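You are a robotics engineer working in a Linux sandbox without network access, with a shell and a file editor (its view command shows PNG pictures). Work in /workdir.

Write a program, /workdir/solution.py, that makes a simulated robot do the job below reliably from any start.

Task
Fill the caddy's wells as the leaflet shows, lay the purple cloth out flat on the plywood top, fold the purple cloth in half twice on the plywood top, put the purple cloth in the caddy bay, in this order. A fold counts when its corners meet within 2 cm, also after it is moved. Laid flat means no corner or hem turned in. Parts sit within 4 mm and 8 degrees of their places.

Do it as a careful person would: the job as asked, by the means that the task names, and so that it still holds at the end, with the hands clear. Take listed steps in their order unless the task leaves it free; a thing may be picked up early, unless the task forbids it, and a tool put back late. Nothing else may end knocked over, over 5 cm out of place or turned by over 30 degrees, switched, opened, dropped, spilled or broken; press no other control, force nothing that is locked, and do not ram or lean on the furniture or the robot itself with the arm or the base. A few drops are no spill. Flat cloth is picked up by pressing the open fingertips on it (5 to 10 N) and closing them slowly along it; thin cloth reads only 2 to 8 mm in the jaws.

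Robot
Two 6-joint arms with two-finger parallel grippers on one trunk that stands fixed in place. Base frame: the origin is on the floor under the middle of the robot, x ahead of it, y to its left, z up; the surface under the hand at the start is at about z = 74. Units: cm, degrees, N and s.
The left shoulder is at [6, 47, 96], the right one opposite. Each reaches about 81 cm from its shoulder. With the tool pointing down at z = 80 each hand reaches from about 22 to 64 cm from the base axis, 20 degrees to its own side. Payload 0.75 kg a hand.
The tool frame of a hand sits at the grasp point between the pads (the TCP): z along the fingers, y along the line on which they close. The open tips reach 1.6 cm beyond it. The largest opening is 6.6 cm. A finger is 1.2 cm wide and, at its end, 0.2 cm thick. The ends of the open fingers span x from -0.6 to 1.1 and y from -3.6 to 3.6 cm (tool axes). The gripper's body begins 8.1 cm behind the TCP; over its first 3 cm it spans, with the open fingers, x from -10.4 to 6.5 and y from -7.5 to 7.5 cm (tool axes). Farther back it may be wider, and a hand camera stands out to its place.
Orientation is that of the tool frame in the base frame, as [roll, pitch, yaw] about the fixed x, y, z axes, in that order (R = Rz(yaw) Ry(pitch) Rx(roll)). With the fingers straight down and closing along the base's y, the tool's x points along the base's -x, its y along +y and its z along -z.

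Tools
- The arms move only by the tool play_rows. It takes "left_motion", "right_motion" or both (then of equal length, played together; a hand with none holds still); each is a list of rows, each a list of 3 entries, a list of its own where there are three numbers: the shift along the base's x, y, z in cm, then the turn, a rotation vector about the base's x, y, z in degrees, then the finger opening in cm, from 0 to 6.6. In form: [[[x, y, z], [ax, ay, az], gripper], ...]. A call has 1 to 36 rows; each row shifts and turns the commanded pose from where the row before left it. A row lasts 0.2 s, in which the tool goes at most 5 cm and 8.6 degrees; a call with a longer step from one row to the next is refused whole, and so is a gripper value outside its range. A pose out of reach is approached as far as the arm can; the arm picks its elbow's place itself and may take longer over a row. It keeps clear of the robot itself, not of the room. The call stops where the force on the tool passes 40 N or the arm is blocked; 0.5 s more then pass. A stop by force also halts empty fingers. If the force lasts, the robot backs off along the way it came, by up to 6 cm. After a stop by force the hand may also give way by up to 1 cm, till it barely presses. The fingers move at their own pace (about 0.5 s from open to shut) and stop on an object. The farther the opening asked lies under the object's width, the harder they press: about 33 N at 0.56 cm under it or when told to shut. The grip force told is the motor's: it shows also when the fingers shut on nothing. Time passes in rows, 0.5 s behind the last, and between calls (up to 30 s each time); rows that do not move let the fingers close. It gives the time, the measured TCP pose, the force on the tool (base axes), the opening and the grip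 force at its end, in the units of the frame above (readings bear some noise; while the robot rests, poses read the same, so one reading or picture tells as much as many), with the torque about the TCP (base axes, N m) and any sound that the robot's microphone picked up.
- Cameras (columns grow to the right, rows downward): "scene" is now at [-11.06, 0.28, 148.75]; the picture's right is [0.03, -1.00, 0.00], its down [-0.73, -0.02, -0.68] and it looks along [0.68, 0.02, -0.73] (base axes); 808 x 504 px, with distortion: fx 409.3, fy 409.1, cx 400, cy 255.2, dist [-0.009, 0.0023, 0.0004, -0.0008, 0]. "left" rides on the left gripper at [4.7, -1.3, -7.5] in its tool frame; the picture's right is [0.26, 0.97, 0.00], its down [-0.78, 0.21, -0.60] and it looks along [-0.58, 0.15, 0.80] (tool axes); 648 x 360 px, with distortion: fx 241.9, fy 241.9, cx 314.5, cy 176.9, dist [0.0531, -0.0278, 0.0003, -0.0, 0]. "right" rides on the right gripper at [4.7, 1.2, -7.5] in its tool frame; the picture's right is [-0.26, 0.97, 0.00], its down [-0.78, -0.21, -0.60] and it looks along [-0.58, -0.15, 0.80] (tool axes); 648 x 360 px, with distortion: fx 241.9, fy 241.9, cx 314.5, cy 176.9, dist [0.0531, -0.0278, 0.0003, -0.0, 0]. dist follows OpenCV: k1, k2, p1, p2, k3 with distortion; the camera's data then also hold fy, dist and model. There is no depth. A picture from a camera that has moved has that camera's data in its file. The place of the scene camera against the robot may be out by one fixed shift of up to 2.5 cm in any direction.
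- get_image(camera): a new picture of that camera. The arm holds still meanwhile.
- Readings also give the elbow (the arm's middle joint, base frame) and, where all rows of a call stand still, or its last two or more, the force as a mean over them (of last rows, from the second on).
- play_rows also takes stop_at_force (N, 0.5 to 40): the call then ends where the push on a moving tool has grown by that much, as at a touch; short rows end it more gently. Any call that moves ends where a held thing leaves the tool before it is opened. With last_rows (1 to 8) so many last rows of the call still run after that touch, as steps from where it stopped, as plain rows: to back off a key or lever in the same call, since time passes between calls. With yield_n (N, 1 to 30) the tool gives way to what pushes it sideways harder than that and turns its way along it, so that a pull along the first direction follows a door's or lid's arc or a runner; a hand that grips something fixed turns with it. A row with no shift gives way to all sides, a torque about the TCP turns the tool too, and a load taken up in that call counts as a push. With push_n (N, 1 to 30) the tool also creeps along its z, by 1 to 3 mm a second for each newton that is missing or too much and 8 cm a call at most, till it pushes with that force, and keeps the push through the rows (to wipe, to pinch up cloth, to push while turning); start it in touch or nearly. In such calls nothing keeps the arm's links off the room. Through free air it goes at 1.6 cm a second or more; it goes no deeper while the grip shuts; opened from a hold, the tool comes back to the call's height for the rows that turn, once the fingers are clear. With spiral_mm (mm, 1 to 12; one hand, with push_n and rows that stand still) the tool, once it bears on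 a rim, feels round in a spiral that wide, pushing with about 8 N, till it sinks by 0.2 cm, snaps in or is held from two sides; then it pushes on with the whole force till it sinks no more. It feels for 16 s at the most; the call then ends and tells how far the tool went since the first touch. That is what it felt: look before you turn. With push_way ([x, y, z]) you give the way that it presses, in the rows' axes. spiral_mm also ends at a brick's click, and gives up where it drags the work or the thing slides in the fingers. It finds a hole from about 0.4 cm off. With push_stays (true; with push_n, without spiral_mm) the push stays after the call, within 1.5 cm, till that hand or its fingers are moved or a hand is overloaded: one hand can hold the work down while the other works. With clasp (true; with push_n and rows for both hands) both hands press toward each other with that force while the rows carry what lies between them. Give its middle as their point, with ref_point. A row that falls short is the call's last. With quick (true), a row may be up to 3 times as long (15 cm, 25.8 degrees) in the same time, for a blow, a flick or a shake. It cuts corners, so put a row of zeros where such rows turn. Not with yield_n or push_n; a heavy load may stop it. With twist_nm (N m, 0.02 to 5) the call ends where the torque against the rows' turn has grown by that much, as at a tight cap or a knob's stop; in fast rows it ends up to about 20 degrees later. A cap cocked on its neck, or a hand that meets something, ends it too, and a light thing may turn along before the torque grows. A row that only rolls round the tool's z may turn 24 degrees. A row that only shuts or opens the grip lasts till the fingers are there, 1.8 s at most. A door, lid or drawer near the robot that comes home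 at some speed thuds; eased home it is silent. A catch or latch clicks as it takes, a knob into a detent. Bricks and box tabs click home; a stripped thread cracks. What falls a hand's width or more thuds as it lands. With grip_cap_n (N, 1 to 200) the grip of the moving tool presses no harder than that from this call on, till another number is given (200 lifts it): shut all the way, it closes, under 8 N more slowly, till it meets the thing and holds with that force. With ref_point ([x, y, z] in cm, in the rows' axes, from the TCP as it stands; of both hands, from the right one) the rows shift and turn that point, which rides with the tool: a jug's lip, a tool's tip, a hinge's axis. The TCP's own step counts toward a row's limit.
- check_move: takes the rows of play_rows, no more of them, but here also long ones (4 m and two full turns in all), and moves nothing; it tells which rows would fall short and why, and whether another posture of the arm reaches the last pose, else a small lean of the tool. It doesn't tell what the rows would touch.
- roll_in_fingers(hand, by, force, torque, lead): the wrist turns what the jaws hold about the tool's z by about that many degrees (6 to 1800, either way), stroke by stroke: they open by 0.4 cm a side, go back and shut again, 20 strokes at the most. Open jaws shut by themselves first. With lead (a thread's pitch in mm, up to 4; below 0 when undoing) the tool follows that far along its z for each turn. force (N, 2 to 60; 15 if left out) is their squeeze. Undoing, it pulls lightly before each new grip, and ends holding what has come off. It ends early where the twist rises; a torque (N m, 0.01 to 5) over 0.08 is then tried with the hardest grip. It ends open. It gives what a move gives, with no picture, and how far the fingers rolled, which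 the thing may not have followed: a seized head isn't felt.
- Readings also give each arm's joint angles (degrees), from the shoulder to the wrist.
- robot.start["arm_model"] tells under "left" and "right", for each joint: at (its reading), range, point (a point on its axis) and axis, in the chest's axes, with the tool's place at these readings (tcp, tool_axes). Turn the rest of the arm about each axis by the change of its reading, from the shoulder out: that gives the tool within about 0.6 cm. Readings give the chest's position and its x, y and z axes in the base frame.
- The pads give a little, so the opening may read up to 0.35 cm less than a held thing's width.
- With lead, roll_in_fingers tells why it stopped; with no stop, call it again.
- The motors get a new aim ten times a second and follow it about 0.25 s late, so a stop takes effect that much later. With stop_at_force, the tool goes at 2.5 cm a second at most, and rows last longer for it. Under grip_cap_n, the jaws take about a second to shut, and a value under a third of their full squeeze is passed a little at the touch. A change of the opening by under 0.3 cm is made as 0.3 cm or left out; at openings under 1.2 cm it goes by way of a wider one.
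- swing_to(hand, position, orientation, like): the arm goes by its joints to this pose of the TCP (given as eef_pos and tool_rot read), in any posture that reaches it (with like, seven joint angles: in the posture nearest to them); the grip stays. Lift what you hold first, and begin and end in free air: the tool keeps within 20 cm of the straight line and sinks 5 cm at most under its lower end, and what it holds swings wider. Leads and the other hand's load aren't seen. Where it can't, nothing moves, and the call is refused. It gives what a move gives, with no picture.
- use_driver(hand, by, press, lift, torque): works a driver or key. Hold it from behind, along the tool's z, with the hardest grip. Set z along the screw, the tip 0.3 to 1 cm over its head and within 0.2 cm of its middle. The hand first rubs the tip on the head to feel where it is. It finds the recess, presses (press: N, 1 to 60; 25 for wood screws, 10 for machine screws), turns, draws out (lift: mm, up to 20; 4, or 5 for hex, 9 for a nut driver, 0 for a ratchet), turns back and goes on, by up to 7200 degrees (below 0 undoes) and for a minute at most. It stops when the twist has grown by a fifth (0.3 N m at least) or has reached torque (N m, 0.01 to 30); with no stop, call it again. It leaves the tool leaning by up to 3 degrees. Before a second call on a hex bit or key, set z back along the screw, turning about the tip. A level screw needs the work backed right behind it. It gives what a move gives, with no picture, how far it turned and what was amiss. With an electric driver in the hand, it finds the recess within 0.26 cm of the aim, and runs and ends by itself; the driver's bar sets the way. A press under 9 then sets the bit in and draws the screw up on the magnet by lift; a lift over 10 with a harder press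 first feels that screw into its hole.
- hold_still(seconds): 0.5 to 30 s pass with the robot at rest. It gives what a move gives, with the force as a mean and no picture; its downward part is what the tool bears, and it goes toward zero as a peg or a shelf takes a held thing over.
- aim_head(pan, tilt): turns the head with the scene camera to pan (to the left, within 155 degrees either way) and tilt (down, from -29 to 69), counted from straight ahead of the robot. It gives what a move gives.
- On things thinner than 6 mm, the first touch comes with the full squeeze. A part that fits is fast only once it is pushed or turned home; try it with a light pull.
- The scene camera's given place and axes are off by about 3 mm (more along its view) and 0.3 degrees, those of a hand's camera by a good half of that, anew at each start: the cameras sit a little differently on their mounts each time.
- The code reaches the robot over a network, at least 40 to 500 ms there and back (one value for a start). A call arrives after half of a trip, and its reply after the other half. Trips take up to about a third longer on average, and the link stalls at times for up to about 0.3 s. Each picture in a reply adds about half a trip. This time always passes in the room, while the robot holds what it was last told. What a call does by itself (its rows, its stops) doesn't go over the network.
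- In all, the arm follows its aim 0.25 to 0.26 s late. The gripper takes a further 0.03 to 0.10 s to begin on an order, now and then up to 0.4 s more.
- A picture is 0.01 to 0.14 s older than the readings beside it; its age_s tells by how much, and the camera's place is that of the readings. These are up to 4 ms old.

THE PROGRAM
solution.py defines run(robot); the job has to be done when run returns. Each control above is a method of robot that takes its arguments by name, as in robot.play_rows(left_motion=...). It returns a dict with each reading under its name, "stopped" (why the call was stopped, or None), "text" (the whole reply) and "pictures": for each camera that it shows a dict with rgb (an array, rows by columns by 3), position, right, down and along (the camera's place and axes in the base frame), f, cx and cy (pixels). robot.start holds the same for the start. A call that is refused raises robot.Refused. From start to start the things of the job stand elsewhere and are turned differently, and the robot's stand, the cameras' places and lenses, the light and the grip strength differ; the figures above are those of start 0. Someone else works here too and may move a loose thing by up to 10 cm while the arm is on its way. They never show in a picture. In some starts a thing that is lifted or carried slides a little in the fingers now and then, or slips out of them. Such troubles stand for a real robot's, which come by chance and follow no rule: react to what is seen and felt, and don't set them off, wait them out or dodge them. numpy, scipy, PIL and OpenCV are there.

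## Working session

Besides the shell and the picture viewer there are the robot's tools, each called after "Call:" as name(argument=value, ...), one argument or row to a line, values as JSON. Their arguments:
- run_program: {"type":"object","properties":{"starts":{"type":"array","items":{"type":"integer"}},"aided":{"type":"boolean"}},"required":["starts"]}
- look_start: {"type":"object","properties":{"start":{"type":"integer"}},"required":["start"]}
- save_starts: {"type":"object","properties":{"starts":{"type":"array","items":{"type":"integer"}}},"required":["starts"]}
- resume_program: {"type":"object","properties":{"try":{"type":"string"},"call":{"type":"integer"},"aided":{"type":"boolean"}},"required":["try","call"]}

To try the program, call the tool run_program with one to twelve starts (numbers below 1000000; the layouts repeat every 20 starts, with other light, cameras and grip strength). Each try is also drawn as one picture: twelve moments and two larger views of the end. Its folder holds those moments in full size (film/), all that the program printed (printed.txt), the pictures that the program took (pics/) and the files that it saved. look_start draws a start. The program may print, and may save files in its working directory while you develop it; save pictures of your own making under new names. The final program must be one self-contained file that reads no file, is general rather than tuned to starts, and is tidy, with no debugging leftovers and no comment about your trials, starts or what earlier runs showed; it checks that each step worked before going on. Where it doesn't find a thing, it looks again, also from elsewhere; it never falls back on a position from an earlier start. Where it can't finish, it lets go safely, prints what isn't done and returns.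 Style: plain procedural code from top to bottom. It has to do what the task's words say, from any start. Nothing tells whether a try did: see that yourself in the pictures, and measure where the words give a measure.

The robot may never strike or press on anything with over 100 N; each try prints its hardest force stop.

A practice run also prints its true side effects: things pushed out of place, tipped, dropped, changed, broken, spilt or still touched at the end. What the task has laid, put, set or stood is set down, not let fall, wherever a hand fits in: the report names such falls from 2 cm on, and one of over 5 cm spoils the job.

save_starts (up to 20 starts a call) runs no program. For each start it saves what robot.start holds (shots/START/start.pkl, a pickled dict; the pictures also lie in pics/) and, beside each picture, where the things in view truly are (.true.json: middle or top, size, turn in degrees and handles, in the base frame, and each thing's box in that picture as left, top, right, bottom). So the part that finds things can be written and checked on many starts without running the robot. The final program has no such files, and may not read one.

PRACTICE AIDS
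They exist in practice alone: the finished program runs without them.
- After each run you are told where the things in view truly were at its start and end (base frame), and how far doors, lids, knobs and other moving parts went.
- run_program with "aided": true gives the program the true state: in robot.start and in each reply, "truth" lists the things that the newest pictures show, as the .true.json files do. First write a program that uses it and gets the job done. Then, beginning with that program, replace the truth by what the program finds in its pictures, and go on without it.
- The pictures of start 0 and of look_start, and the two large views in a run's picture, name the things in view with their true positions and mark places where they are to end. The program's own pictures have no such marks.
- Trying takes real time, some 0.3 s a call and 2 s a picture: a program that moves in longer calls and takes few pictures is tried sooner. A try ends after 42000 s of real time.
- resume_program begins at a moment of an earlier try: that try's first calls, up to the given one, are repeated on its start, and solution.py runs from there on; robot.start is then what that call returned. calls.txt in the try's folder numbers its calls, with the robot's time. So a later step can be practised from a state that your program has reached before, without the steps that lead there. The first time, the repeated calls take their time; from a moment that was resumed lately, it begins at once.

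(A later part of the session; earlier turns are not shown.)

```bash
cd /workdir && cat src/flatten.py
```

```text
# ------------------------------------------------- laying the cloth out flat

# Drawn along the top, the cloth rolls off the flaps that lie under its trailing side by this share of the way.
UNROLLING = 0.38
HOLD_INSET, ROOM_SIZE = 2.5, (100, 130)
ROOM_CORNER = np.array([0.0, -30.0])
CORNER_REACH, BLUNTEST, CURL_OPENING, FARTHEST_PUSH = 20.9, 0.9, 3.0, 61.5


def as_complex(points):
    return np.asarray(points, float) @ [1, 1j]


def room_maps(job, in_view=True):
    """Over a grid of the top: by how much each place is out of bounds for the cloth, and for the fingers that draw it."""
    points = lattice(range(ROOM_SIZE[0]), range(ROOM_SIZE[1]), [0]) + at_height(ROOM_CORNER, job["table"])
    hidden = 0 if in_view else job["top"][:, 0].min() + 2.5 - near_edge(job)
    edge, leaflet = inside_top(job, points + [hidden, 0, 0]), leaflet_distance(job, points)
    caddy = box_distance(caddy_local(job, points)[:, :2], -np.array(CADDY_HALF), CADDY_HALF)
    reach = np.linalg.norm((points - SHOULDER["left"])[:, :2], axis=1)
    parts = box_distance(caddy_local(job, points)[:, :2], (BAY_END, -CADDY_HALF[1]), CADDY_HALF)
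    for_cloth = np.max([0.5 - edge, 1.5 - caddy, 2.5 - leaflet], 0)
    for_fingers = np.max([4.5 - edge, 4 - caddy, 7 - parts, 7 - leaflet, reach - 65, 25 - reach, NEAREST_X - points[:, 0]], 0)
    return [np.maximum(excess, 0).reshape(ROOM_SIZE) for excess in (for_cloth, for_fingers)]


def excess_at(room, places):
    x, y = places.real - ROOM_CORNER[0] + 0.5, places.imag - ROOM_CORNER[1] + 0.5
    return room[np.clip(x.astype(int), 0, ROOM_SIZE[0] - 1), np.clip(y.astype(int), 0, ROOM_SIZE[1] - 1)]


def holds_on(outline):
    """Places near the cloth's rim for a finger, and for every fifth degree sixteen of them that would push little cloth ahead."""
    places = outline - HOLD_INSET * normals_of(outline, 8)
    places = np.vstack([places[::3]] + [tip["xy"] + direction(tip["inward"]) * HOLD_INSET / math.sin(math.radians(max(tip["angle"], 50) / 2))
                                        for tip in tips_of(outline) for _ in range(3)])
    places = places[depths_in(outline, places) > HOLD_INSET - 0.5]
    ways = np.array([direction(way) for way in range(0, 360, 5)])
    ahead = depths_in(outline[::4], (places[:, None] + 7.5 * ways).reshape(-1, 2)).reshape(-1, len(ways))
    pushed = ndimage.maximum_filter1d(ahead, 17, mode="wrap")
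    table = []
    for way, excess in zip(ways, pushed.T):
        fit = np.flatnonzero(excess <= max(0, excess.min()))
        fit = fit[np.argsort(places[fit] @ turned(way, 90))]
        table.append(fit[np.linspace(0, len(fit) - 1, 16).round().astype(int)])
    return places, np.array(table)


def cloth_model(job, outline, was_flat, within=1.2):
    """The cloth as the planner sees it: rim points with their normals and what they lack, and holds, all from its middle.

    The robot's platform hides the near strip of the top; a cloth that was flat is taken to be so there."""
    seen = (outline[:, 0] > PLATFORM[1][0] + 6) | (inside_top(job, outline) > 1.2)
    squares = squares_for(outline, seen)
    lacks = np.array([ndimage.uniform_filter1d(lacks_of(outline, *square), 3, mode="wrap") for square in squares])
    lack = np.where(lacks.max(0) > np.where(seen, within, 12 if was_flat else 2), lacks.max(0), 0)
    if not lack.any():
        corners = box_corners(*squares[0], (CLOTH_SIDE, CLOTH_SIDE))
        outline = np.linspace(corners, np.roll(corners, -1, 0), 120, endpoint=False, axis=1).reshape(-1, 2)
        lack, lacks = np.zeros(len(outline)), np.zeros((1, len(outline)))
    middle = middle_of(outline)
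    rank = 10 * lack + np.linalg.norm(outline - middle, axis=1)
    picks = [group[np.argmax(rank[group])] for group in np.array_split(np.arange(len(outline)), 30)]
    places, table = holds_on(outline)
    rim, normal, holds = as_complex(outline[picks] - middle), as_complex(normals_of(outline)[picks]), as_complex(places - middle)
    under = (rim - holds[:, None]) / normal
    over_flap = np.abs(under - np.clip(under.real, 0, lacks[0, picks])) < 1.8
    pinned = (over_flap & (lacks[0, picks] > 2)) @ ((normal[:, None] / normal).real > 0.7)
    return {"middle": as_complex(middle), "square": squares[0], "lacks": lack, "rim": rim, "normal": normal, "lack": lack[picks],
            "holds": holds, "table": table, "beside": np.argmin(np.abs(under), 1), "unrolling": UNROLLING * np.where(pinned, 0.3, 1),
            "spread": 11.5 * (area_of(outline) / CLOTH_SIDE ** 2) ** 0.25}


def tried_slides(cloth, rooms, goal, period, plans):
    """The cost of each plan of three slides (heading against the cloth, choice of hold, length), and each slide's ends and spin."""
    count = len(plans)
    middle, spin = np.full(count, cloth["middle"]), np.ones(count, complex)
    opened, cost, ends = np.zeros((count, len(cloth["rim"]))), np.zeros(count), []
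    wanted = np.where(cloth["lack"] > 0, 1.2 * cloth["lack"] + 1.2, 0)
    for weight, (way, choice, length) in zip((1, 1, 2), plans.transpose(1, 2, 0)):
        index = cloth["table"][np.round(way / 5).astype(int) % 72, np.clip(choice * 16, 0, 15).astype(int)]
        length = np.where(length > 2, length, 0)
        rim = cloth["rim"] + cloth["normal"] * np.minimum(opened, cloth["lack"])
        hold = cloth["holds"][index] + (rim - cloth["rim"])[np.arange(count), cloth["beside"][index]]
        pull, start = spin * np.exp(1j * np.radians(way)), middle + spin * hold
        off, first, travel = np.angle(spin * hold / pull), spin, 0
        for share in (1 / 3, 2 / 3, 1):
            before, facing = middle[:, None] + spin[:, None] * rim, spin[:, None] * cloth["normal"]
            swung = 2 * np.arctan(np.tan(off / 2) * np.exp(-share * length * np.abs(hold) / (np.abs(hold) ** 2 + cloth["spread"] ** 2)))
            finger, spin = start + pull * length * share, first * np.exp(1j * (swung - off))
            middle = finger - spin * hold
            after = middle[:, None] + spin[:, None] * rim
            travel = travel - ((after - before) * facing.conj()).real
            outside = excess_at(rooms[0], after).max(1)
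            cost += 0.15 * outside + 0.15 * outside ** 2 + 10 * (length > 0) * excess_at(rooms[1], finger)
        opened += cloth["unrolling"][index] * np.maximum(travel - 3, 0)
        left = np.sqrt(np.maximum(wanted - opened, 0)).sum(1)
        astray = (np.abs(middle + spin * (as_complex(cloth["square"][0]) - cloth["middle"]) - as_complex(goal[0]))
                  + 0.3 * np.abs(wrap(cloth["square"][1] + np.degrees(np.angle(spin)) - goal[1], period)))
        stretched = np.maximum(np.abs(finger - as_complex(SHOULDER["left"][:2])) - FARTHEST_PUSH, 0)
        cost += (length > 0) * (0.5 + 0.02 * length + 10 * excess_at(rooms[1], start) + 10 * stretched)
        cost += weight * (left + 0.02 * astray) if wanted.any() else astray * (0.1 if weight == 1 else 1.0)
        ends.append(np.c_[start, finger, spin])
    return cost + 1000 * (plans[:, 0, 2] <= 2), ends


def best_slide(job, cloth, goal, period=90):
    """Start, end and spin of the first slide of the best plan, which is bred from random ones."""
    rooms, chance = room_maps(job, cloth["lacks"].any()), np.random.default_rng(int(10 * job["time"]))
    plans = chance.random((15000, 3, 3)) * [360, 1, 40] - [0, 0, 4]
    plans[::2, 2, 2] = plans[::4, 1, 2] = 0
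    for width in (1.0, 1.0, 0.7, 0.7, 0.5, 0.3, 0.2, 0.1):
        parents = plans[np.argsort(tried_slides(cloth, rooms, goal, period, plans)[0])[:int(30 + 400 * width)]]
        plans = parents[chance.integers(len(parents), size=5000)]
        plans += chance.normal(size=plans.shape) * [20, 0.25, 5] * width * (chance.random((5000, 3, 1)) < 0.7)
        fresh = chance.random((5000, 3)) < 0.15 * width
        plans[fresh] = chance.random((fresh.sum(), 3)) * [360, 1, 40] - [0, 0, 4]
        plans = np.vstack([parents, plans])
    cost, ends = tried_slides(cloth, rooms, goal, period, plans)
    job["plan"] = [e[np.argmin(cost)] for e in ends]  # DEV
    note("plan", cost.min(), [e.round(0).tolist() for e in job["plan"]])
    start, end, spin = ends[0][np.argmin(cost)]
    return np.array([start.real, start.imag]), np.array([end.real, end.imag]), np.angle(spin, deg=True)


def closer_tip(job, tip):
    """The tip of the cloth as the left hand's camera sees it; None if there is none near its place."""
    rot = pinch_rot(job, "left", tip["xy"], tip["inward"], range(0, 360, 30))[1]
    outline, seen, _ = close_outline(job, "left", tip["xy"], 21, rot)
    tips = [(np.linalg.norm(near["xy"] - tip["xy"]) + abs(wrap(near["inward"] - tip["inward"])) / 20 + near["angle"] / 50, near)
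            for near in (tips_of(outline, 3, 150) if seen.any() else []) if seen[near["index"]]]
    cost, near = min(tips, key=lambda choice: choice[0], default=(np.inf, None))
    note("closer", cost, near and near["xy"] - tip["xy"])
    return near if cost < 12 else None


def pinch_tip(job, tip):
    """Pinch the cloth just inside a tip, wider and farther in each time. Gives the hand's orientation if it holds, else None."""
    inward = direction(tip["inward"])
    cost, rot = pinch_rot(job, "left", tip["xy"] + 3 * inward, tip["inward"], range(0, 360, 15))
    for opening in (4.6, 5.6, FULL_OPEN) if cost < 90 else ():
        pose = tip_pose(job, tip["xy"] + inward * (opening / 2 + 0.6), 0, rot)
        move(job, "left", [raised(pose, 4), raised(pose, 0.2)], opening, step=3)
        if gather(job, ["left"], 6):
            return rot
        move(job, "left", [raised(pose, 3)])
    move(job, "left", [raised(aimed_pose(job, "left"), 6)], FULL_OPEN)
    return None


def hang_and_lay(job, tip):
    """Lift the cloth by a tip till it hangs free, and draw it out on the top with its flaps underneath. Gives where the tip was left."""
    tip = closer_tip(job, tip)
    rot = None if tip is None else pinch_tip(job, tip)
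    if rot is None:
        return None
    azimuth = wrap(180 + heading(-rot[:, 0]) - tip["inward"])
    way = direction(0 if abs(azimuth) <= 90 else 180)
    laying = tool_rot(wrap(azimuth, 180))
    middle = np.array([np.clip(job["top"][:, 0].min() + 24, 47, 53), job["top"][:, 1].max() - 15])
    path = [reaching_pose(job, "left", fingertips(job, "left")[:2], 16, rot)]
    path += [reaching_pose(job, "left", middle + way * far, height, laying) for far, height in ((-23.5, 39), (-4.5, 21), (14.5, 3), (17.5, 1))]
    note("lay", way, middle, [round(joint_margin(joints_at(job, "left", *p))) for p in path])
    held = carry(job, {"left": path}, step=4.2)
    let_go(job, ["left"], way, 3.5)
    return middle + 17.5 * way if held else None


def best_tip(job, outline, last, aside):
    """The tip to lift the cloth by: sharp, within reach, and far from where it was last held or else from its middle.

    With aside, it is the one farthest from the cloth's longest chord instead."""
    anchor = middle_of(outline) - 3 if last is None else last
    room, tips = room_maps(job)[1], tips_of(outline, bluntest=175)
    first = outline[np.argmax(np.linalg.norm(outline - middle_of(outline), axis=1))]
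    across = turned(unit(outline[np.argmax(np.linalg.norm(outline - first, axis=1))] - first), 90)
    return max(tips, key=lambda tip: (2 * abs((tip["xy"] - first) @ across) if aside else np.linalg.norm(tip["xy"] - anchor))
               - tip["angle"] / 20 - 3 * excess_at(room, as_complex([tip["xy"] + 3 * direction(tip["inward"])]))[0])


def tuck_of(outline, cloth, aim):
    """Of the stretches of the rim that are turned in, the one that faces most nearly toward aim: its heading, middle and width."""
    normals, ways, lacks = as_complex(normals_of(outline)), np.arange(0, 360, 3), cloth["lacks"]
    shares = np.exp(-(wrap(np.angle(normals, deg=True) - ways[:, None]) / 15) ** 2) * lacks ** 2
    weights = shares.sum(1)
    peaks = np.flatnonzero((weights == ndimage.maximum_filter1d(weights, 15, mode="wrap")) & (weights > 0.4 * weights.max()))
    share = shares[peaks[np.argmin(np.abs(wrap(ways[peaks] - aim)))]]
    facing, middle = np.angle(share @ normals, deg=True), middle_of(outline)
    far = np.average(outline - middle, 0, share) @ direction(facing)
    return facing, middle + far * direction(facing), lacks[share > 0.2 * share.max()].max()


def corner_of(outline, cloth, aim):
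    """Of the corners of the cloth's square, the one that points most nearly toward aim: its heading, place and no width."""
    middle, yaw = cloth["square"]
    facing = aim + wrap(yaw + 45 - aim, 90)
    return facing, middle + CORNER_REACH * direction(facing), 0.0


def bring_to_edge(job, outline, part_of, aim):
    """Slide the cloth till the part of its rim that now faces toward aim faces the top's left edge from near by.

    Gives that part's heading, place and width, and the outline; or None."""
    x = max(near_edge(job) + 23, 45)
    goal = np.array([x, left_edge(job, x) - 5])
    for _ in range(10):
        cloth = cloth_model(job, outline, False, 0.8)
        if part_of is tuck_of and not cloth["lack"].any():
            break
        aim, place, width = part_of(outline, cloth, aim)
        note("tuck", aim, place, width, "goal", goal)
        if abs(wrap(aim - 90)) < 22 and np.linalg.norm(place - goal) < 6.5:
            return aim, place, width, outline
        start, end, spin = best_slide(job, dict(cloth, lack=0 * cloth["lack"], square=(place, aim)), (goal, 90), 360)
        slide(job, start, end)
        aim, outline = aim + spin, look_at_cloth(job)
        if outline is None:
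            break
        _see(job, area_of(outline) / 900, 0, -1)  # DEV
    return None


def open_over_edge(job, outline, aim):
    """Push a tucked stretch of the rim over the top's left edge, let it drop open there, and draw the cloth back."""
    brought = bring_to_edge(job, outline, tuck_of, aim)
    if brought is not None:
        aim, place, width, outline = brought
        start = place - direction(aim) * (np.clip(width, 2, 7) + 6.1)
        end = np.array([place[0], left_edge(job, place[0]) - 2.3])
        shove(job, start, aim - 90, wrap(90 - aim), end, np.clip(width - 1, 4, 6))
        opposite = end - [0, np.max((start - outline) @ direction(aim)) - 4]
        slide(job, opposite, opposite - [0, 20])


def corner_view(job, corner, azimuths):
    """The handiest pose from which the left hand's camera sees a corner aslant, looking along one of these azimuths; or None."""
    views = []
    for azimuth in azimuths:
        for distance, tilt in ((23, 22), (29, 22), (35, 22), (29, 32)):
            pose = viewing_pose(job, "left", at_height(corner, job["table"]), distance, tool_rot(azimuth, tilt))
            q = joints_at(job, "left", *pose)
            if joint_margin(q) > 2 and q[2] < 143 and clearance(job, pose[0] + hand_points(FULL_OPEN) @ pose[1].T).min() > 2.5:
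                views.append((distance + 0.3 * tilt + 0.05 * np.abs(q - job["left"]["q"]).max(), pose))
    return min(views, key=lambda view: view[0], default=(0, None))[1]


def meeting_of_hems(points, corner, inward):
    """Where the two hems meet, of which these points show the straight parts, and the direction into the cloth there; or None."""
    for width in (2.5, 0.8):
        starts, ways = [], []
        for along in (inward - 45, inward + 45):
            local = turned(points - corner, -along)
            local = local[(np.abs(local[:, 1]) < width) & (local[:, 0] > 4.3) & (local[:, 0] < 13)]
            if len(local) < 10:
                return None
            middle = local.mean(0)
            slope = (local[:, 0] - middle[0]) @ local[:, 1] / (np.sum((local[:, 0] - middle[0]) ** 2) + 10)
            starts.append(corner + turned(middle, along))
            ways.append(turned(unit([1, slope]), along))
        corner = starts[0] + ways[0] * np.linalg.solve(np.c_[ways[0], -ways[1]], starts[1] - starts[0])[0]
        inward = heading(ways[0] + ways[1])
    return corner, inward


def look_at_corner(job, corner, inward, turns):
    """Look at a corner, turned by one of these angles from its inward direction.

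    Gives where its hems meet, the direction inward, how far the tip falls short of there, and the picture; or None."""
    pose = corner_view(job, corner + 2 * direction(inward), inward + np.array(turns))
    if pose is None:
        return None
    cross_to(job, "left", pose, FULL_OPEN, rest=2)
    resync(job, ["left"])
    outline, seen, cam = outline_in_hand(job, "left")
    met = meeting_of_hems(outline[seen], corner, inward)
    if met is None:
        return None
    gaps = np.linalg.norm(outline - met[0], axis=1)
    note("corner", met[0], met[1], "short", gaps.min(), "view", wrap(heading(-pose[1][:, 0]) - inward), seen[np.argmin(gaps)]); _corner_truth(job, met[0])
    return (*met, gaps.min(), cam) if seen[np.argmin(gaps)] else None


def corner_faults(job, square, passed, bluntest):
    """Look at the corners from outside or from the side, where a raised tip falls short like one that is turned in.

    Gives the heading of the first such corner, or None; and the headings of those that have passed, now or before."""
    middle, yaw = square
    facings = sorted(yaw + 45 + 90 * np.arange(4), key=lambda facing: abs(wrap(facing - 90)))
    passed = [facing for facing in facings if any(abs(wrap(facing - old)) < 45 for old in passed)]
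    for facing in facings:
        corner = middle + CORNER_REACH * direction(facing)
        on_top = min(corner[0] - near_edge(job), inside_top(job, corner)) > -2
        sight = look_at_corner(job, corner, facing + 180, range(-90, 91, 15)) if on_top and facing not in passed else None
        if sight and sight[2] > bluntest:
            return facing, passed
        passed += [facing] * bool(sight)
    return None, passed


def curl_down(job, x, edge):
    """Draw the corner that hangs over the top's edge back with one fingertip, while the other bends it down along the top's side."""
    rot = rot_x(-18) @ tool_rot(0)
    poses = [(np.array([x, edge + out, job["table"] + high]) - rot @ (TIP + [0, CURL_OPENING / 2, 0]), rot)
             for out, high in ((-2.5, 6), (-2, 1), (1, 0.3), (1, -0.7))]
    cross_to(job, "left", poses[0], CURL_OPENING, rest=2)
    resync(job, ["left"])
    move(job, "left", poses[1:2], step=2)
    arrive(job, {"left": poses[2]}, 0.25, 2, step=1)
    move(job, "left", poses[3:], step=0.5)
    stroke(job, ["left"], 6, CURL_OPENING, [0, -1.0, 0])
    _curling(job, edge)  # DEV
    stroke(job, ["left"], 6, FULL_OPEN, rot[:, 1] * (CURL_OPENING - FULL_OPEN) / 2 - [0, 0.7, 0])
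    _curling(job, edge)  # DEV
    pose = aimed_pose(job, "left")
    move(job, "left", [(pose[0] + [0, 1, 2], rot), raised(pose, 8)], rest=2)
    resync(job, ["left"])


def dress_corner(job, outline, aim):
    """Take the crease out of the corner that points toward aim by bending it back over the top's left edge. Gives whether it got there."""
    brought = bring_to_edge(job, outline, corner_of, aim)
    sight = brought and look_at_corner(job, brought[1], brought[0] + 180, (180, 165, 195))
    if sight:
        corner, inward, _, cam = sight
        edge = edge_in_hand(job, cam, corner[0], 3)
        end = np.array([corner[0], edge - 2.3])
        shove(job, corner + 9.3 * direction(inward), wrap(inward + 90), wrap(-90 - inward), end, 2.3)
        curl_down(job, corner[0], edge)
        opposite = end - [0, 2 * CORNER_REACH - 11]
        slide(job, opposite, opposite - [0, 12])
    return brought is not None


def only_corners_lack(outline, cloth):
    corners = box_corners(*cloth["square"], (CLOTH_SIDE, CLOTH_SIDE))
    lacking = outline[cloth["lacks"] > 0] if cloth["lacks"].any() else corners
    return cloth["lacks"].max() < 3.5 and np.linalg.norm(lacking[:, None] - corners, axis=2).min(1).max() < 8


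def lay_flat(job, goal):
    """Open the cloth out and bring it to where it can be folded. Gives its middle and yaw there, or None."""
    least, idle, lays, last, lack, cures, dressings, passed, leeway = np.inf, 0, 0, None, np.inf, 0, 0, [], 9
    for _ in range(70):
        if job["time"] > DEV_LIMIT: return None  # DEV
        outline = look_at_cloth(job)
        if outline is None:
            return None
        share = area_of(outline) / CLOTH_SIDE ** 2
        span = 2 * cv2.minEnclosingCircle(outline.astype(np.float32))[1]
        _see(job, share, span, idle)  # DEV
        stuck = idle >= (2 if share < 0.55 else 3 if share < 0.76 else 7)
        if stuck or share < 0.28 or (0 <= lays < 3 and share < 0.55 and span < 37):
            last = hang_and_lay(job, best_tip(job, outline, last, stuck and share < 0.6))
            least, idle, lays, lack, cures, passed = np.inf, 0, max(lays, 0) + 1, np.inf, 0, []
            continue
        cloth = cloth_model(job, outline, lack == 0, 1.6 if lack == 0 else min(1.1 + 0.12 * cures, 1.35))
        if lack == 0 and cloth["lack"].any():
            passed = []
        if dressings < 6 and only_corners_lack(outline, cloth):
            facing, passed = corner_faults(job, cloth["square"], passed, BLUNTEST + 0.1 * dressings)
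            note("FAULT", facing, passed)
            if facing is not None:
                passed = [old + 90 - facing for old in passed] * dress_corner(job, outline, facing)
                least, idle, lack, dressings = np.inf, 0, np.inf, dressings + 1
                continue
            if len(passed) == 4:
                cloth = cloth_model(job, outline, True, 1.8)
        lack = np.sqrt(cloth["lack"]).sum()
        note("lack", lack, cloth["lack"].max(), cloth["square"])
        if lack == 0:
            note("place", cloth["square"][0] - goal[0], cloth["square"][1], place_cost(job, *cloth["square"]), goal[2], leeway)
            if place_cost(job, *cloth["square"]) < goal[2] + leeway:
                return cloth["square"]
            leeway = min(leeway + 2, 25)
        idle = 0 if lack < (0.88 if share > 0.6 else 0.94) * least or lack == 0 else idle + 1
        least, lays, last = min(least, lack), -1, None
        if idle >= (1 if cures else 2) and share > 0.76 and cloth["lack"].max() < (10.5 if share > 0.82 else 6.5):
            open_over_edge(job, outline, -90 if cures else 90)
            cures, passed = cures + 1, []
        else:
            start, end, spin = best_slide(job, cloth, goal)
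            slide(job, start, end)
            passed = [old + spin for old in passed if lack == 0]
    return None
```

```bash
cd /workdir && cat src/touch.py src/fold.py src/main.py src/dev.py
```

```text
# ------------------------------------------------------ touching the cloth

THINNEST_HOLD, NEAREST_X, SHOVE_OPENING = 0.08, 27.0, 4.0
DOWNWARD = [0, 0, -1]


def fingertips(job, hand):
    pos, rot = tool_pose(job, hand)
    return pos + rot @ TIP


def holds_cloth(job, hands):
    return all(job[hand]["opening"] > THINNEST_HOLD for hand in hands)


def tip_pose(job, xy, height, rot):
    """The pose with the fingertips' lower edge at this height over the top."""
    return at_height(xy, job["table"] + height + 0.5 * abs(rot[2, 0])) - rot @ TIP, rot


def reaching_pose(job, hand, xy, height, rot):
    """The same, with the tool leaning to or from the shoulder as far as the arm's reach demands."""
    axis = np.cross(at_height(unit(xy - SHOULDER[hand][:2]), 0), UP)
    best = (-np.inf,)
    for lean in sorted(range(-30, 88, 3), key=abs):
        pose = tip_pose(job, xy, height, rot_vec(axis * lean) @ rot)
        best = max(best, (joint_margin(joints_at(job, hand, *pose)), pose), key=lambda choice: choice[0])
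        if best[0] > 1:
            break
    return best[1]


def awkwardness(job, hand, pose, opening):
    """Grows as a pose on the top gets near the joints' bounds, or the hand near anything but the cloth."""
    q = joints_at(job, hand, *pose)
    if joint_margin(q) < -2:
        return 200 - joint_margin(q)
    points = pose[0] + hand_points(opening) @ pose[1].T
    body = points[-len(BODY_POINTS):]
    room = min(clearance(job, points).min(), caddy_distance(job, points).min(),
               np.maximum(body[:, 2] - job["table"], -inside_top(job, body)).min() - 1)
    return (0.03 * abs(q[5]) + 15 * max(0, 0.5 - joint_margin(q)) + 60 * max(0, 0.8 - room)
            + 4 * max(0, PLATFORM[1][0] - points[:, 0].min()))


def pinch_rot(job, hand, xy, azimuth, swings=(0,)):
    """The cost and the orientation of the best pinch at xy; it raises a ridge along azimuth, or one of the swings from it."""
    best = (np.inf,)
    for cost, swing, tilt in sorted((0.6 * abs(wrap(swing, 180)) + 0.5 * abs(tilt), swing, tilt)
                                    for swing in swings for tilt in range(-32, 41, 4)):
        if cost < best[0]:
            rot = tool_rot(azimuth + swing, tilt)
            best = min(best, (cost + awkwardness(job, hand, tip_pose(job, xy, 0, rot), FULL_OPEN), rot), key=lambda choice: choice[0])
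    return best


def touch_down(job, poses, opening, tolerance):
    """Lower the open fingertips to just over these poses, again and again until they are true along their line of closing."""
    move_together(job, {hand: [raised(backed(pose, 2), 3)] for hand, pose in poses.items()}, dict.fromkeys(poses, opening), rest=1)
    aims = dict(poses)
    for _ in range(4):
        move_together(job, {hand: [raised(pose, 2), raised(pose, 0.6)] for hand, pose in aims.items()}, step=1.5, rest=2)
        misses = {hand: tool_pose(job, hand)[0] - pose[0] for hand, pose in poses.items()}
        note("touch", [miss.round(2).tolist() for miss in misses.values()])
        if all(abs(misses[hand] @ pose[1][:, 1]) < tolerance and np.linalg.norm(misses[hand][:2]) < 4 * tolerance for hand, pose in poses.items()):
            break
        aims = {hand: (pos - 0.8 * misses[hand] * [1, 1, 0], rot) for hand, (pos, rot) in aims.items()}


def stroke(job, hands, force, goal, drift=(0, 0, 0)):
    """Press the fingertips on the cloth and open or close them slowly along it, while the hand goes on by drift. Gives why it stopped early, or None."""
    opening = job[hands[0]]["grip"]
    grips = np.linspace(opening, goal, 2 + int(abs(opening - goal)))[1:]
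    rows = [(np.array(drift) / len(grips), np.zeros(3), grip) for grip in grips]
    return play_together(job, dict.fromkeys(hands, still_rows(opening, 1 + force // 2) + rows + still_rows(goal, 1)),
                         push_n=force, push_way=DOWNWARD, grip_cap_n=200)


def lift_off(job, poses):
    """A press leaves the hands told to be deeper than they are: raise them to these poses till that has run out."""
    for _ in range(4):
        move_together(job, {hand: [pose] for hand, pose in poses.items()}, step=2.5, rest=2)
        low = max(pose[0][2] - tool_pose(job, hand)[0][2] for hand, pose in poses.items())
        note("lifted", [(tool_pose(job, hand)[0] - pose[0]).round(1).tolist() for hand, pose in poses.items()])
        resync(job, poses)
        if low < 0.7:
            break


def gather(job, hands, force):
    """Pinch up the cloth between the open fingertips. Gives whether they hold it."""
    if stroke(job, hands, force, 0.0):
        play_together(job, dict.fromkeys(hands, still_rows(0, 2)))
    note("gathered", [(fingertips(job, h).round(2).tolist(), job[h]["opening"], job[h]["force"].tolist()) for h in hands])
    return holds_cloth(job, hands)


def carry(job, paths, **options):
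    """Move hands that hold the cloth, going on where only a part of it has slid out. Gives whether they still hold it."""
    for _ in range(4):
        if not move_together(job, paths, **options) or not holds_cloth(job, paths):
            break
        hand = next(iter(paths))
        places = np.array([pos for pos, _ in paths[hand]])
        far = np.linalg.norm(places - tool_pose(job, hand)[0], axis=1)
        near = int(np.argmin(far))
        passed = near + 1 < len(far) and far[near + 1] < np.linalg.norm(places[near + 1] - places[near])
        paths = {hand: path[near + passed:] for hand, path in paths.items()}
    note("carried", [(fingertips(job, h).round(1).tolist(), job[h]["opening"]) for h in paths])
    return holds_cloth(job, paths)


def let_go(job, hands, way, opening):
    """Open the fingers a little and draw them off the cloth, upward and along way."""
    play_together(job, {hand: still_rows(opening, 2) for hand in hands})
    poses = {hand: aimed_pose(job, hand) for hand in hands}
    paths = {hand: [reaching_pose(job, hand, (pos + rot @ TIP)[:2] + way * far, (pos + rot @ TIP)[2] - job["table"] + high, rot)
                    for far, high in ((0.5, 2.2), (1.5, 5), (1.5, 10))] for hand, (pos, rot) in poses.items()}
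    if move_together(job, paths, step=2.5):
        move_together(job, {hand: path[-1:] for hand, path in paths.items()}, step=2.5)


def slide(job, start, end, hand="left", height=0.1):
    """Press a hand's shut fingers on the cloth at start, where it is this high, and draw it along to end."""
    places = np.linspace(start, end, 4)
    paths = [[reaching_pose(job, hand, xy, height, tool_rot(azimuth)) for xy in places] for azimuth in range(-120, 121, 30)]
    path = min(paths, key=lambda poses: sum(awkwardness(job, hand, pose, 0) for pose in poses))
    cross_to(job, hand, reaching_pose(job, hand, start, height + 7, path[0][1]), 0)
    move(job, hand, [raised(path[0], 2.5), path[0]], step=2.5)
    move(job, hand, [path[0]] * 2 + path, step=2.8, rest=1, push_n=6, push_way=DOWNWARD)
    note("slid", fingertips(job, hand) - at_height(end, job["table"]))
    pos, rot = aimed_pose(job, hand)
    move(job, hand, [reaching_pose(job, hand, (pos + rot @ TIP)[:2], height + higher, rot) for higher in (3, 9)])


def shove(job, start, yaw, swing, end, back=0.0):
    """Press the left hand's open fingertips on the cloth at start, turn it by swing and push it to end, and then back by so much."""
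    azimuths = [yaw + 90 + flip + np.linspace(0, swing, 2 + int(abs(swing) / 40)) for flip in (0, -180)]
    paths = [[tip_pose(job, start, 0.3, tool_rot(azimuth)) for azimuth in turn] + [tip_pose(job, end, 0.3, tool_rot(turn[-1]))]
             for turn in azimuths]
    path = min(paths, key=lambda poses: sum(awkwardness(job, "left", pose, SHOVE_OPENING) for pose in poses))
    pressing = {"step": 2.2, "turn": 8.3, "rest": 2, "push_n": 12, "push_way": DOWNWARD}
    cross_to(job, "left", raised(path[0], 6), SHOVE_OPENING)
    move(job, "left", [raised(path[0], 2.5), path[0]], step=2.5, rest=1)
    goal = fingertips(job, "left")[:2] + end - start
    move(job, "left", [path[0]] * 3 + path, **pressing)
    short = at_height(goal - fingertips(job, "left")[:2], 0)
    if abs(short[1]) > 0.2:
        pos, rot = aimed_pose(job, "left")
        move(job, "left", [(pos + short, rot)], **pressing)
    note("shoved", short, goal - fingertips(job, "left")[:2], vec_rot(tool_pose(job, "left")[1] @ path[-1][1].T))
    if back:
        _flaps(job, "over", ["left"], 0, True)  # DEV
        pos, rot = aimed_pose(job, "left")
        move(job, "left", [(pos - [0, back, 0], rot)], **pressing)
    pose = aimed_pose(job, "left")
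    move(job, "left", [raised(pose, 3), raised(pose, 9)], rest=2)
    resync(job, ["left"])


# --------------------------------------------------------- folding the cloth

# A cloth pinched on its line of symmetry hangs folded in half, and stays so when it is drawn out along the top.
HALF = CLOTH_SIDE / 2
SIDES = {"left": 1, "right": -1}
# The way of the fingertips in such a lay: how far short of its end, and how high.
LAYING = ((23.5, 16.6), (22.5, 14.3), (13, 11.6), (8, 7.6), (3.2, 3.5), (1.2, 1.9), (0, 0.9))
# A narrow pinch raises a single sharp ridge. A pressing hand tips forward, so the pinch is set a little beyond the middle.
PINCH_OPENING, PINCH_LEAD = 4.1, 0.15


def hem_pinches(job, middle, yaw):
    """For each hand the cost and the orientation of a pinch at the middle of the hem on its side."""
    return {hand: pinch_rot(job, hand, middle + direction(yaw + 90) * side * (HALF - 1.5), yaw + 90, (0, -8, 8, -16))
            for hand, side in SIDES.items()}


def place_cost(job, middle, yaw):
    corners = np.c_[box_corners(middle, yaw, (CLOTH_SIDE, CLOTH_SIDE)), [job["table"]] * 4]
    hem = np.linspace(corners[2], corners[3], 12)
    return (sum(cost for cost, _ in hem_pinches(job, middle, yaw).values()) + 0.3 * abs(yaw)
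            + 3 * max(0, near_edge(job) - corners[:, 0].min()) ** 2 + 0.5 * max(0, job["top"][:, 0].min() + 1 - corners[:, 0].min())
            + 20 * max(0, 1 - caddy_distance(job, hem).min()))


def folding_place(job):
    """The middle and yaw at which the flat cloth is best reached by both hands, with a little room for error, and its cost."""
    first = np.array([near_edge(job) - 1, caddy_point(job["caddy"], 0, CADDY_HALF[1], 0)[1]]) + HALF
    costs = {(x, y): place_cost(job, first + (x, y), 0) for x in range(-1, 11) for y in range(1, 8)}
    spots = [(np.mean([costs[x + dx, y + dy] for dx in (-1, 0, 1) for dy in (-1, 0, 1)]), x, y) for x in range(10) for y in range(2, 7)]
    _, x, y = min(spots)
    return first + (x, y), 0.0, costs[x, y]


def edge_along(points, axis, expected, across, span):
    """Where on an axis an edge lies, read within span of a place across it, from the points nearest to that; nan if it isn't seen."""
    off = np.abs(points[:, 1 - axis] - across)
    near = np.flatnonzero((np.abs(points[:, axis] - expected) < 2.0) & (off < span))
    return np.median(points[near[np.argsort(off[near])[:32]], axis]) if len(near) >= 8 else np.nan


def hem_middle(job, hand, middle, yaw, rot):
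    """The place for this hand's pinch, between the near and the far hem as its own camera sees them; None if it doesn't."""
    side = SIDES[hand]
    outline, seen, _ = close_outline(job, hand, middle + direction(yaw + 90) * (1.5 + side * 11.5), 28, rot)
    points = turned(outline[seen] - middle, -yaw)
    near, far = (edge_along(points, 0, end * (HALF - 0.3), side * 12, 16) for end in (-1, 1))
    hems = np.array([edge_along(points, 1, side * HALF, end * 6, 6) for end in (-1, 1)])
    note("hem", hand, near, far, hems, "width", far - near)
    if not (np.isfinite(far - near) and np.isfinite(hems).any()):
        return None
    return middle + turned([(near + far) / 2 + PINCH_LEAD, np.nanmean(hems) - side * (1.2 + 1.2 * abs(rot[2, 0]))], yaw)


def pinch_hems(job, middle, yaw, rots):
    """Pinch the middles of the left and the right hem. Gives the two places, or None."""
    spots = {hand: hem_middle(job, hand, middle, yaw, rots[hand]) for hand in ("right", "left")}
    if any(spot is None for spot in spots.values()):
        return None
    _spots(job, spots)  # DEV
    empty, places = list(HANDS), {}
    for force in (10, 16):
        touch_down(job, {hand: tip_pose(job, spots[hand], 0, rots[hand]) for hand in empty}, PINCH_OPENING, 0.12)
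        gather(job, empty, force)
        _flaps(job, "gathered 1", HANDS, yaw)  # DEV
        places |= {hand: (spots[hand] + fingertips(job, hand)[:2]) / 2 for hand in empty}
        lift_off(job, {hand: tip_pose(job, places[hand], 1.5, rots[hand]) for hand in empty})
        _flaps(job, "tent 1", HANDS, yaw)  # DEV
        empty = [hand for hand in HANDS if not holds_cloth(job, [hand])]
        if not empty:
            return places
    let_go(job, HANDS, np.zeros(2), FULL_OPEN)
    return None


def fold_once(job, middle, yaw):
    """Fold the flat cloth in half with both hands. Gives whether they held it to the end."""
    rots = {hand: rot for hand, (_, rot) in hem_pinches(job, middle, yaw).items()}
    spots = pinch_hems(job, middle, yaw, rots)
    held = spots is not None
    if held:
        line = spots["left"] - spots["right"]
        centre, half = (spots["left"] + spots["right"]) / 2, np.linalg.norm(line) / 2 + 0.15
        end = np.array([max(NEAREST_X + 1.5 + abs(rots["right"][2, 0]), near_edge(job) + 1.5), centre[1] + 1])
        stops = [(centre, heading(line), LAYING[0][1])] + [(end + [short, 0], 90, height) for short, height in LAYING]
        paths = {hand: [reaching_pose(job, hand, xy + side * half * direction(along), height, rot_z(along - heading(line)) @ rots[hand])
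                        for xy, along, height in stops] for hand, side in SIDES.items()}
        held = carry(job, {hand: path[:3] for hand, path in paths.items()}, step=2.8, rest=1)
        _flaps(job, "hang 1", HANDS, 0)  # DEV
        held = held and carry(job, {hand: path[3:] for hand, path in paths.items()}, step=2.2, rest=1)
        _flaps(job, "laid 1", HANDS, 0)  # DEV
        let_go(job, HANDS, 0.8 * direction(180), 2.0)
    park(job, "right")
    return held


# ------------------------------------------------------------ the whole job


def measures(box, least, most):
    note("measures", box and box[2])
    return box is not None and np.all(box[2] > least) and np.all(box[2] < most)


def fold_twice(job, middle, yaw):
    """Fold the flat cloth in half and, if its layers have come out even, once more. Gives its box then, or None."""
    _gaps(job, "flat")  # DEV
    strip = box_on_top(job) if fold_once(job, middle, yaw) else None
    _gaps(job, "fold1")  # DEV
    if strip: note('STRIP', box_from_above(job, strip)[0])  # DEV
    box = fold_again(job, strip) if measures(strip, (13.3, 28.3), (15.7, 30.9)) else None
    box = box and measured_box(job, box)[0]
    _gaps(job, "fold2")  # DEV
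    return box


def fold_and_stow(job):
    """Lay the cloth flat, fold it and put it in the bay, beginning anew where a step goes wrong. Gives what isn't done."""
    undone, box = "the cloth is not laid flat, folded and put in the bay", None
    for _ in range(6):
        park(job, "left")
        track_caddy(job, scene_look(job))
        quarters = 0
        if not measures(box, 12.5, 17.5):
            flat = lay_flat(job, folding_place(job))
            note("FLAT", flat)
            if flat is None:
                break
            undone, box, quarters = "the cloth is not folded and put in the bay", fold_twice(job, *flat), 2
        if measures(box, 12.5, 17.5):
            if put_in_bay(job, box, quarters):
                if not settle_in_bay(job, box[2]):
                    return "the folded cloth doesn't lie well in the bay"
                return None if measures(box, 13.3, 16.3) else "the corners of the cloth in the bay may not meet"
            undone, box = "the folded cloth is not in the bay", box_on_top(job)
    return undone


def do_job(job):
    """Gives what isn't done, or None."""
    move_together(job, {hand: [(PARK[hand], tool_rot(0))] for hand in HANDS}, step=4.8, turn=8)
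    if not find_caddy(job):
        return "nothing is done, for the caddy wasn't found"
    if job["robot"].truth: _shift(job)  # DEV
    for hand in HANDS:
        if not any(calibrate(job, hand) for _ in range(2)):
            return f"nothing is done, for the {hand} hand couldn't see the caddy"
        park(job, hand)
    if job["v"]["skip"]: job["seated"] = set(PARTS)  # DEV
    if not fill_wells(job):
        return "the cloth is untouched, and these parts are not in their wells: " + ", ".join(sorted(set(PARTS) - job["seated"]))
    park(job, "right")
    return fold_and_stow(job)


def run(robot):
    robot = _Spy(robot)  # DEV
    job = new_job(robot)
    job["v"] = _variant(job)  # DEV
    try:
        undone = do_job(job)
        for hand in HANDS:
            park(job, hand)
    except robot.Refused as refusal:
        undone = f"the job was broken off, for a move was refused ({refusal})"
    print("Not done: " + undone if undone else "Done.")
    note("END", undone); _gaps(job, "end")


# DEV-ONLY
import pickle as _pickle, time as _time
_REC = []
_T0 = _time.time()
_LOG = [None]
DEV_LIMIT = 380


def note(*a):
    if _LOG[0] is None:
        _LOG[0] = open('log.txt', 'a')
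    t = _REC[-1]['t'] if _REC else 0
    print('[%d %.0f %.0f]' % (len([r for r in _REC if r['name'] != 'start']), t, _time.time() - _T0),
          *[np.round(x, 2).tolist() if isinstance(x, (np.ndarray, float, np.floating)) else x for x in a], file=_LOG[0], flush=True)


class _Spy:
    def __init__(self, robot):
        self._r = robot
        self.start = robot.start
        self.Refused = robot.Refused
        self.truth = {}
        self._f = open('rec.pkl', 'wb')
        self._keep('start', {}, robot.start)

    def _keep(self, name, k, r):
        d = {a: b for a, b in r.items() if a != 'pictures'}
        d['pictures'] = {c: {a: b for a, b in p.items() if a != 'rgb'} for c, p in (r.get('pictures') or {}).items()}
        rec = dict(name=name, args=k, reply=d, t=r.get('t', _REC[-1]['t'] if _REC else 0), real=_time.time() - _T0)
        for t in r.get('truth') or []:
            self.truth[t['name']] = t
        _REC.append(rec)
        _pickle.dump(rec, self._f)
        self._f.flush()

    def __getattr__(self, name):
        fn = getattr(self._r, name)

        def call(**k):
            r = fn(**k)
            self._keep(name, k, r)
            return r
        return call


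_NAMES = {'tin': 'wax tin', 'blue': 'pocket lube can', 'green': 'tyre sealant bottle', 'red': 'chrome polish bottle', 'teal': 'visor spray bottle', 'orange': 'touch-up paint bottle', 'white': 'spare bulb case'}


def _shift(job):
    if 'shift' not in job:
        T = job['robot'].truth
        if 'care kit caddy' not in T: return np.zeros(3)
        job['shift'] = job['caddy']['pos'] - at_height(T['care kit caddy']['centre'], 74)
    return job['shift']


def part_error(job, name, pos, rot):
    t = job['robot'].truth.get(_NAMES[name])
    if not t: return None
    return (pos + rot[:, 2] * PARTS[name][-1][2] / 2 - _shift(job) - t['centre']).round(2).tolist(), t['tilt'], round(wrap(heading(rot[:, 0]) - t['yaw'] - 90, part_symmetry(name) or 1e-3))


def well_error(job, name):
    T = job['robot'].truth
    if _NAMES[name] not in T or 'care kit caddy' not in T: return None
    t, c = T[_NAMES[name]], T['care kit caddy']
    local = rot_z(-c['yaw'] - 90) @ (np.array(t['centre']) - c['centre']) - [*WELLS[name][0], PARTS[name][-1][2] / 2 - 1.1]
    return local.round(2).tolist(), t['tilt'], round(wrap(t['yaw'] - c['yaw'], part_symmetry(name) or 1e-3)), 'caddy', c['centre'][:2], c['yaw']


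_LAYOUTS = {0: [45.9, 27.6], 1: [45.6, 29.3], 2: [45.5, 37.0], 3: [39.1, 26.7], 4: [45.1, 33.6], 5: [37.9, 32.3], 6: [42.4, 11.0], 7: [36.8, 22.0], 8: [52.5, 27.5], 9: [46.6, 23.2], 10: [47.3, 30.5], 11: [46.6, 36.1], 12: [46.9, 21.9], 13: [53.2, 22.3], 14: [48.6, 28.3], 15: [36.0, 13.9], 16: [48.1, 30.4], 17: [47.9, 20.8], 18: [43.3, 26.2], 19: [51.8, 28.7]}


def _layout(job):
    t = job['robot'].truth.get('purple cloth')
    return min(_LAYOUTS, key=lambda k: np.linalg.norm(np.subtract(_LAYOUTS[k], t['centre'][:2]))) if t else 0


def _corners(job):
    t = job['robot'].truth.get('purple cloth')
    return None if not t else np.array(t['own_corners']) + _shift(job)


def _see(job, share, span, idle):
    c = _corners(job)
    if c is None: return note('SEE', share, span, idle)
    t = job['robot'].truth['purple cloth']
    note('SEE', share, span, idle, 'open', t['lies_open'], 'top', t['top_z'], c.round(1), 'sides', np.linalg.norm(c - np.roll(c, 1, 0), axis=1).round(1))


def _spots(job, spots):
    c = _corners(job)
    if c is None: return
    for h, s in spots.items():
        d = np.linalg.norm(c[:, :2] - s, axis=1)
        note('SPOT', h, s, 'to corners', d.round(2))


def _gaps(job, tag):
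    c = _corners(job)
    if c is None: return
    note('GAPS', tag, [round(float(np.linalg.norm(c[i] - c[j])), 1) for i, j in ((0, 1), (2, 3), (0, 3), (1, 2), (0, 2), (1, 3))], c.round(1), 'top', job['robot'].truth['purple cloth']['top_z'])


def _peek(job, tag, hands=()):
    for h in hands: hand_look(job, h)
    scene_look(job)
    _gaps(job, tag)
    note('PEEK', tag, [(h, fingertips(job, h).round(1).tolist(), job[h]['opening']) for h in HANDS])


def _closeups(job, hand, xy, yaw, tag):
    rot = pinch_rot(job, hand, xy, yaw, range(0, 360, 15))[1]
    close_outline(job, hand, xy, 22, rot)
    _gaps(job, tag)


def _flaps(job, tag, hands, yaw, look=False):
    if look:
        for h in hands: hand_look(job, h)
        scene_look(job)
    c = _corners(job)
    if c is None: return
    for h in hands:
        tip = fingertips(job, h)
        local = np.c_[turned(c[:, :2] - tip[:2], -yaw), c[:, 2] - 74.1]
        near = np.argsort(np.linalg.norm(local[:, :2], axis=1))[:2] if len(hands) > 1 else range(4)
        note('FLAPS', tag, h, 'tip', tip.round(1), 'hold', job[h]['opening'], ' '.join('%s%s' % ('ABCD'[k], local[k].round(1).tolist()) for k in sorted(near)), 'top', job['robot'].truth['purple cloth']['top_z'])


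def _corner_truth(job, xy):
    c = _corners(job)
    if c is None: return
    k = np.argmin(np.linalg.norm(c[:, :2] - xy, axis=1))
    note('   true', 'ABCD'[k], 'off %.2f high %.1f' % (np.linalg.norm(c[k, :2] - xy), c[k, 2] - 74.1), c[k, :2] - xy)


def _curling(job, edge):
    hand_look(job, 'left')
    c = _corners(job)
    pos, rot = tool_pose(job, 'left')
    outer = pos + rot @ (TIP + [0, job['left']['opening'] / 2, 0])
    note('CURLING outer', outer - [0, edge, 74], 'force', job['left']['force'], 'corner', c is not None and c[np.argmax(c[:, 1])] - [outer[0], edge, 74.1],
         'edge err', job['robot'].truth and edge - _shift(job)[1] - job['robot'].truth.get('plywood top', {'top': [0, np.nan]})['top'][1] - 65)
```

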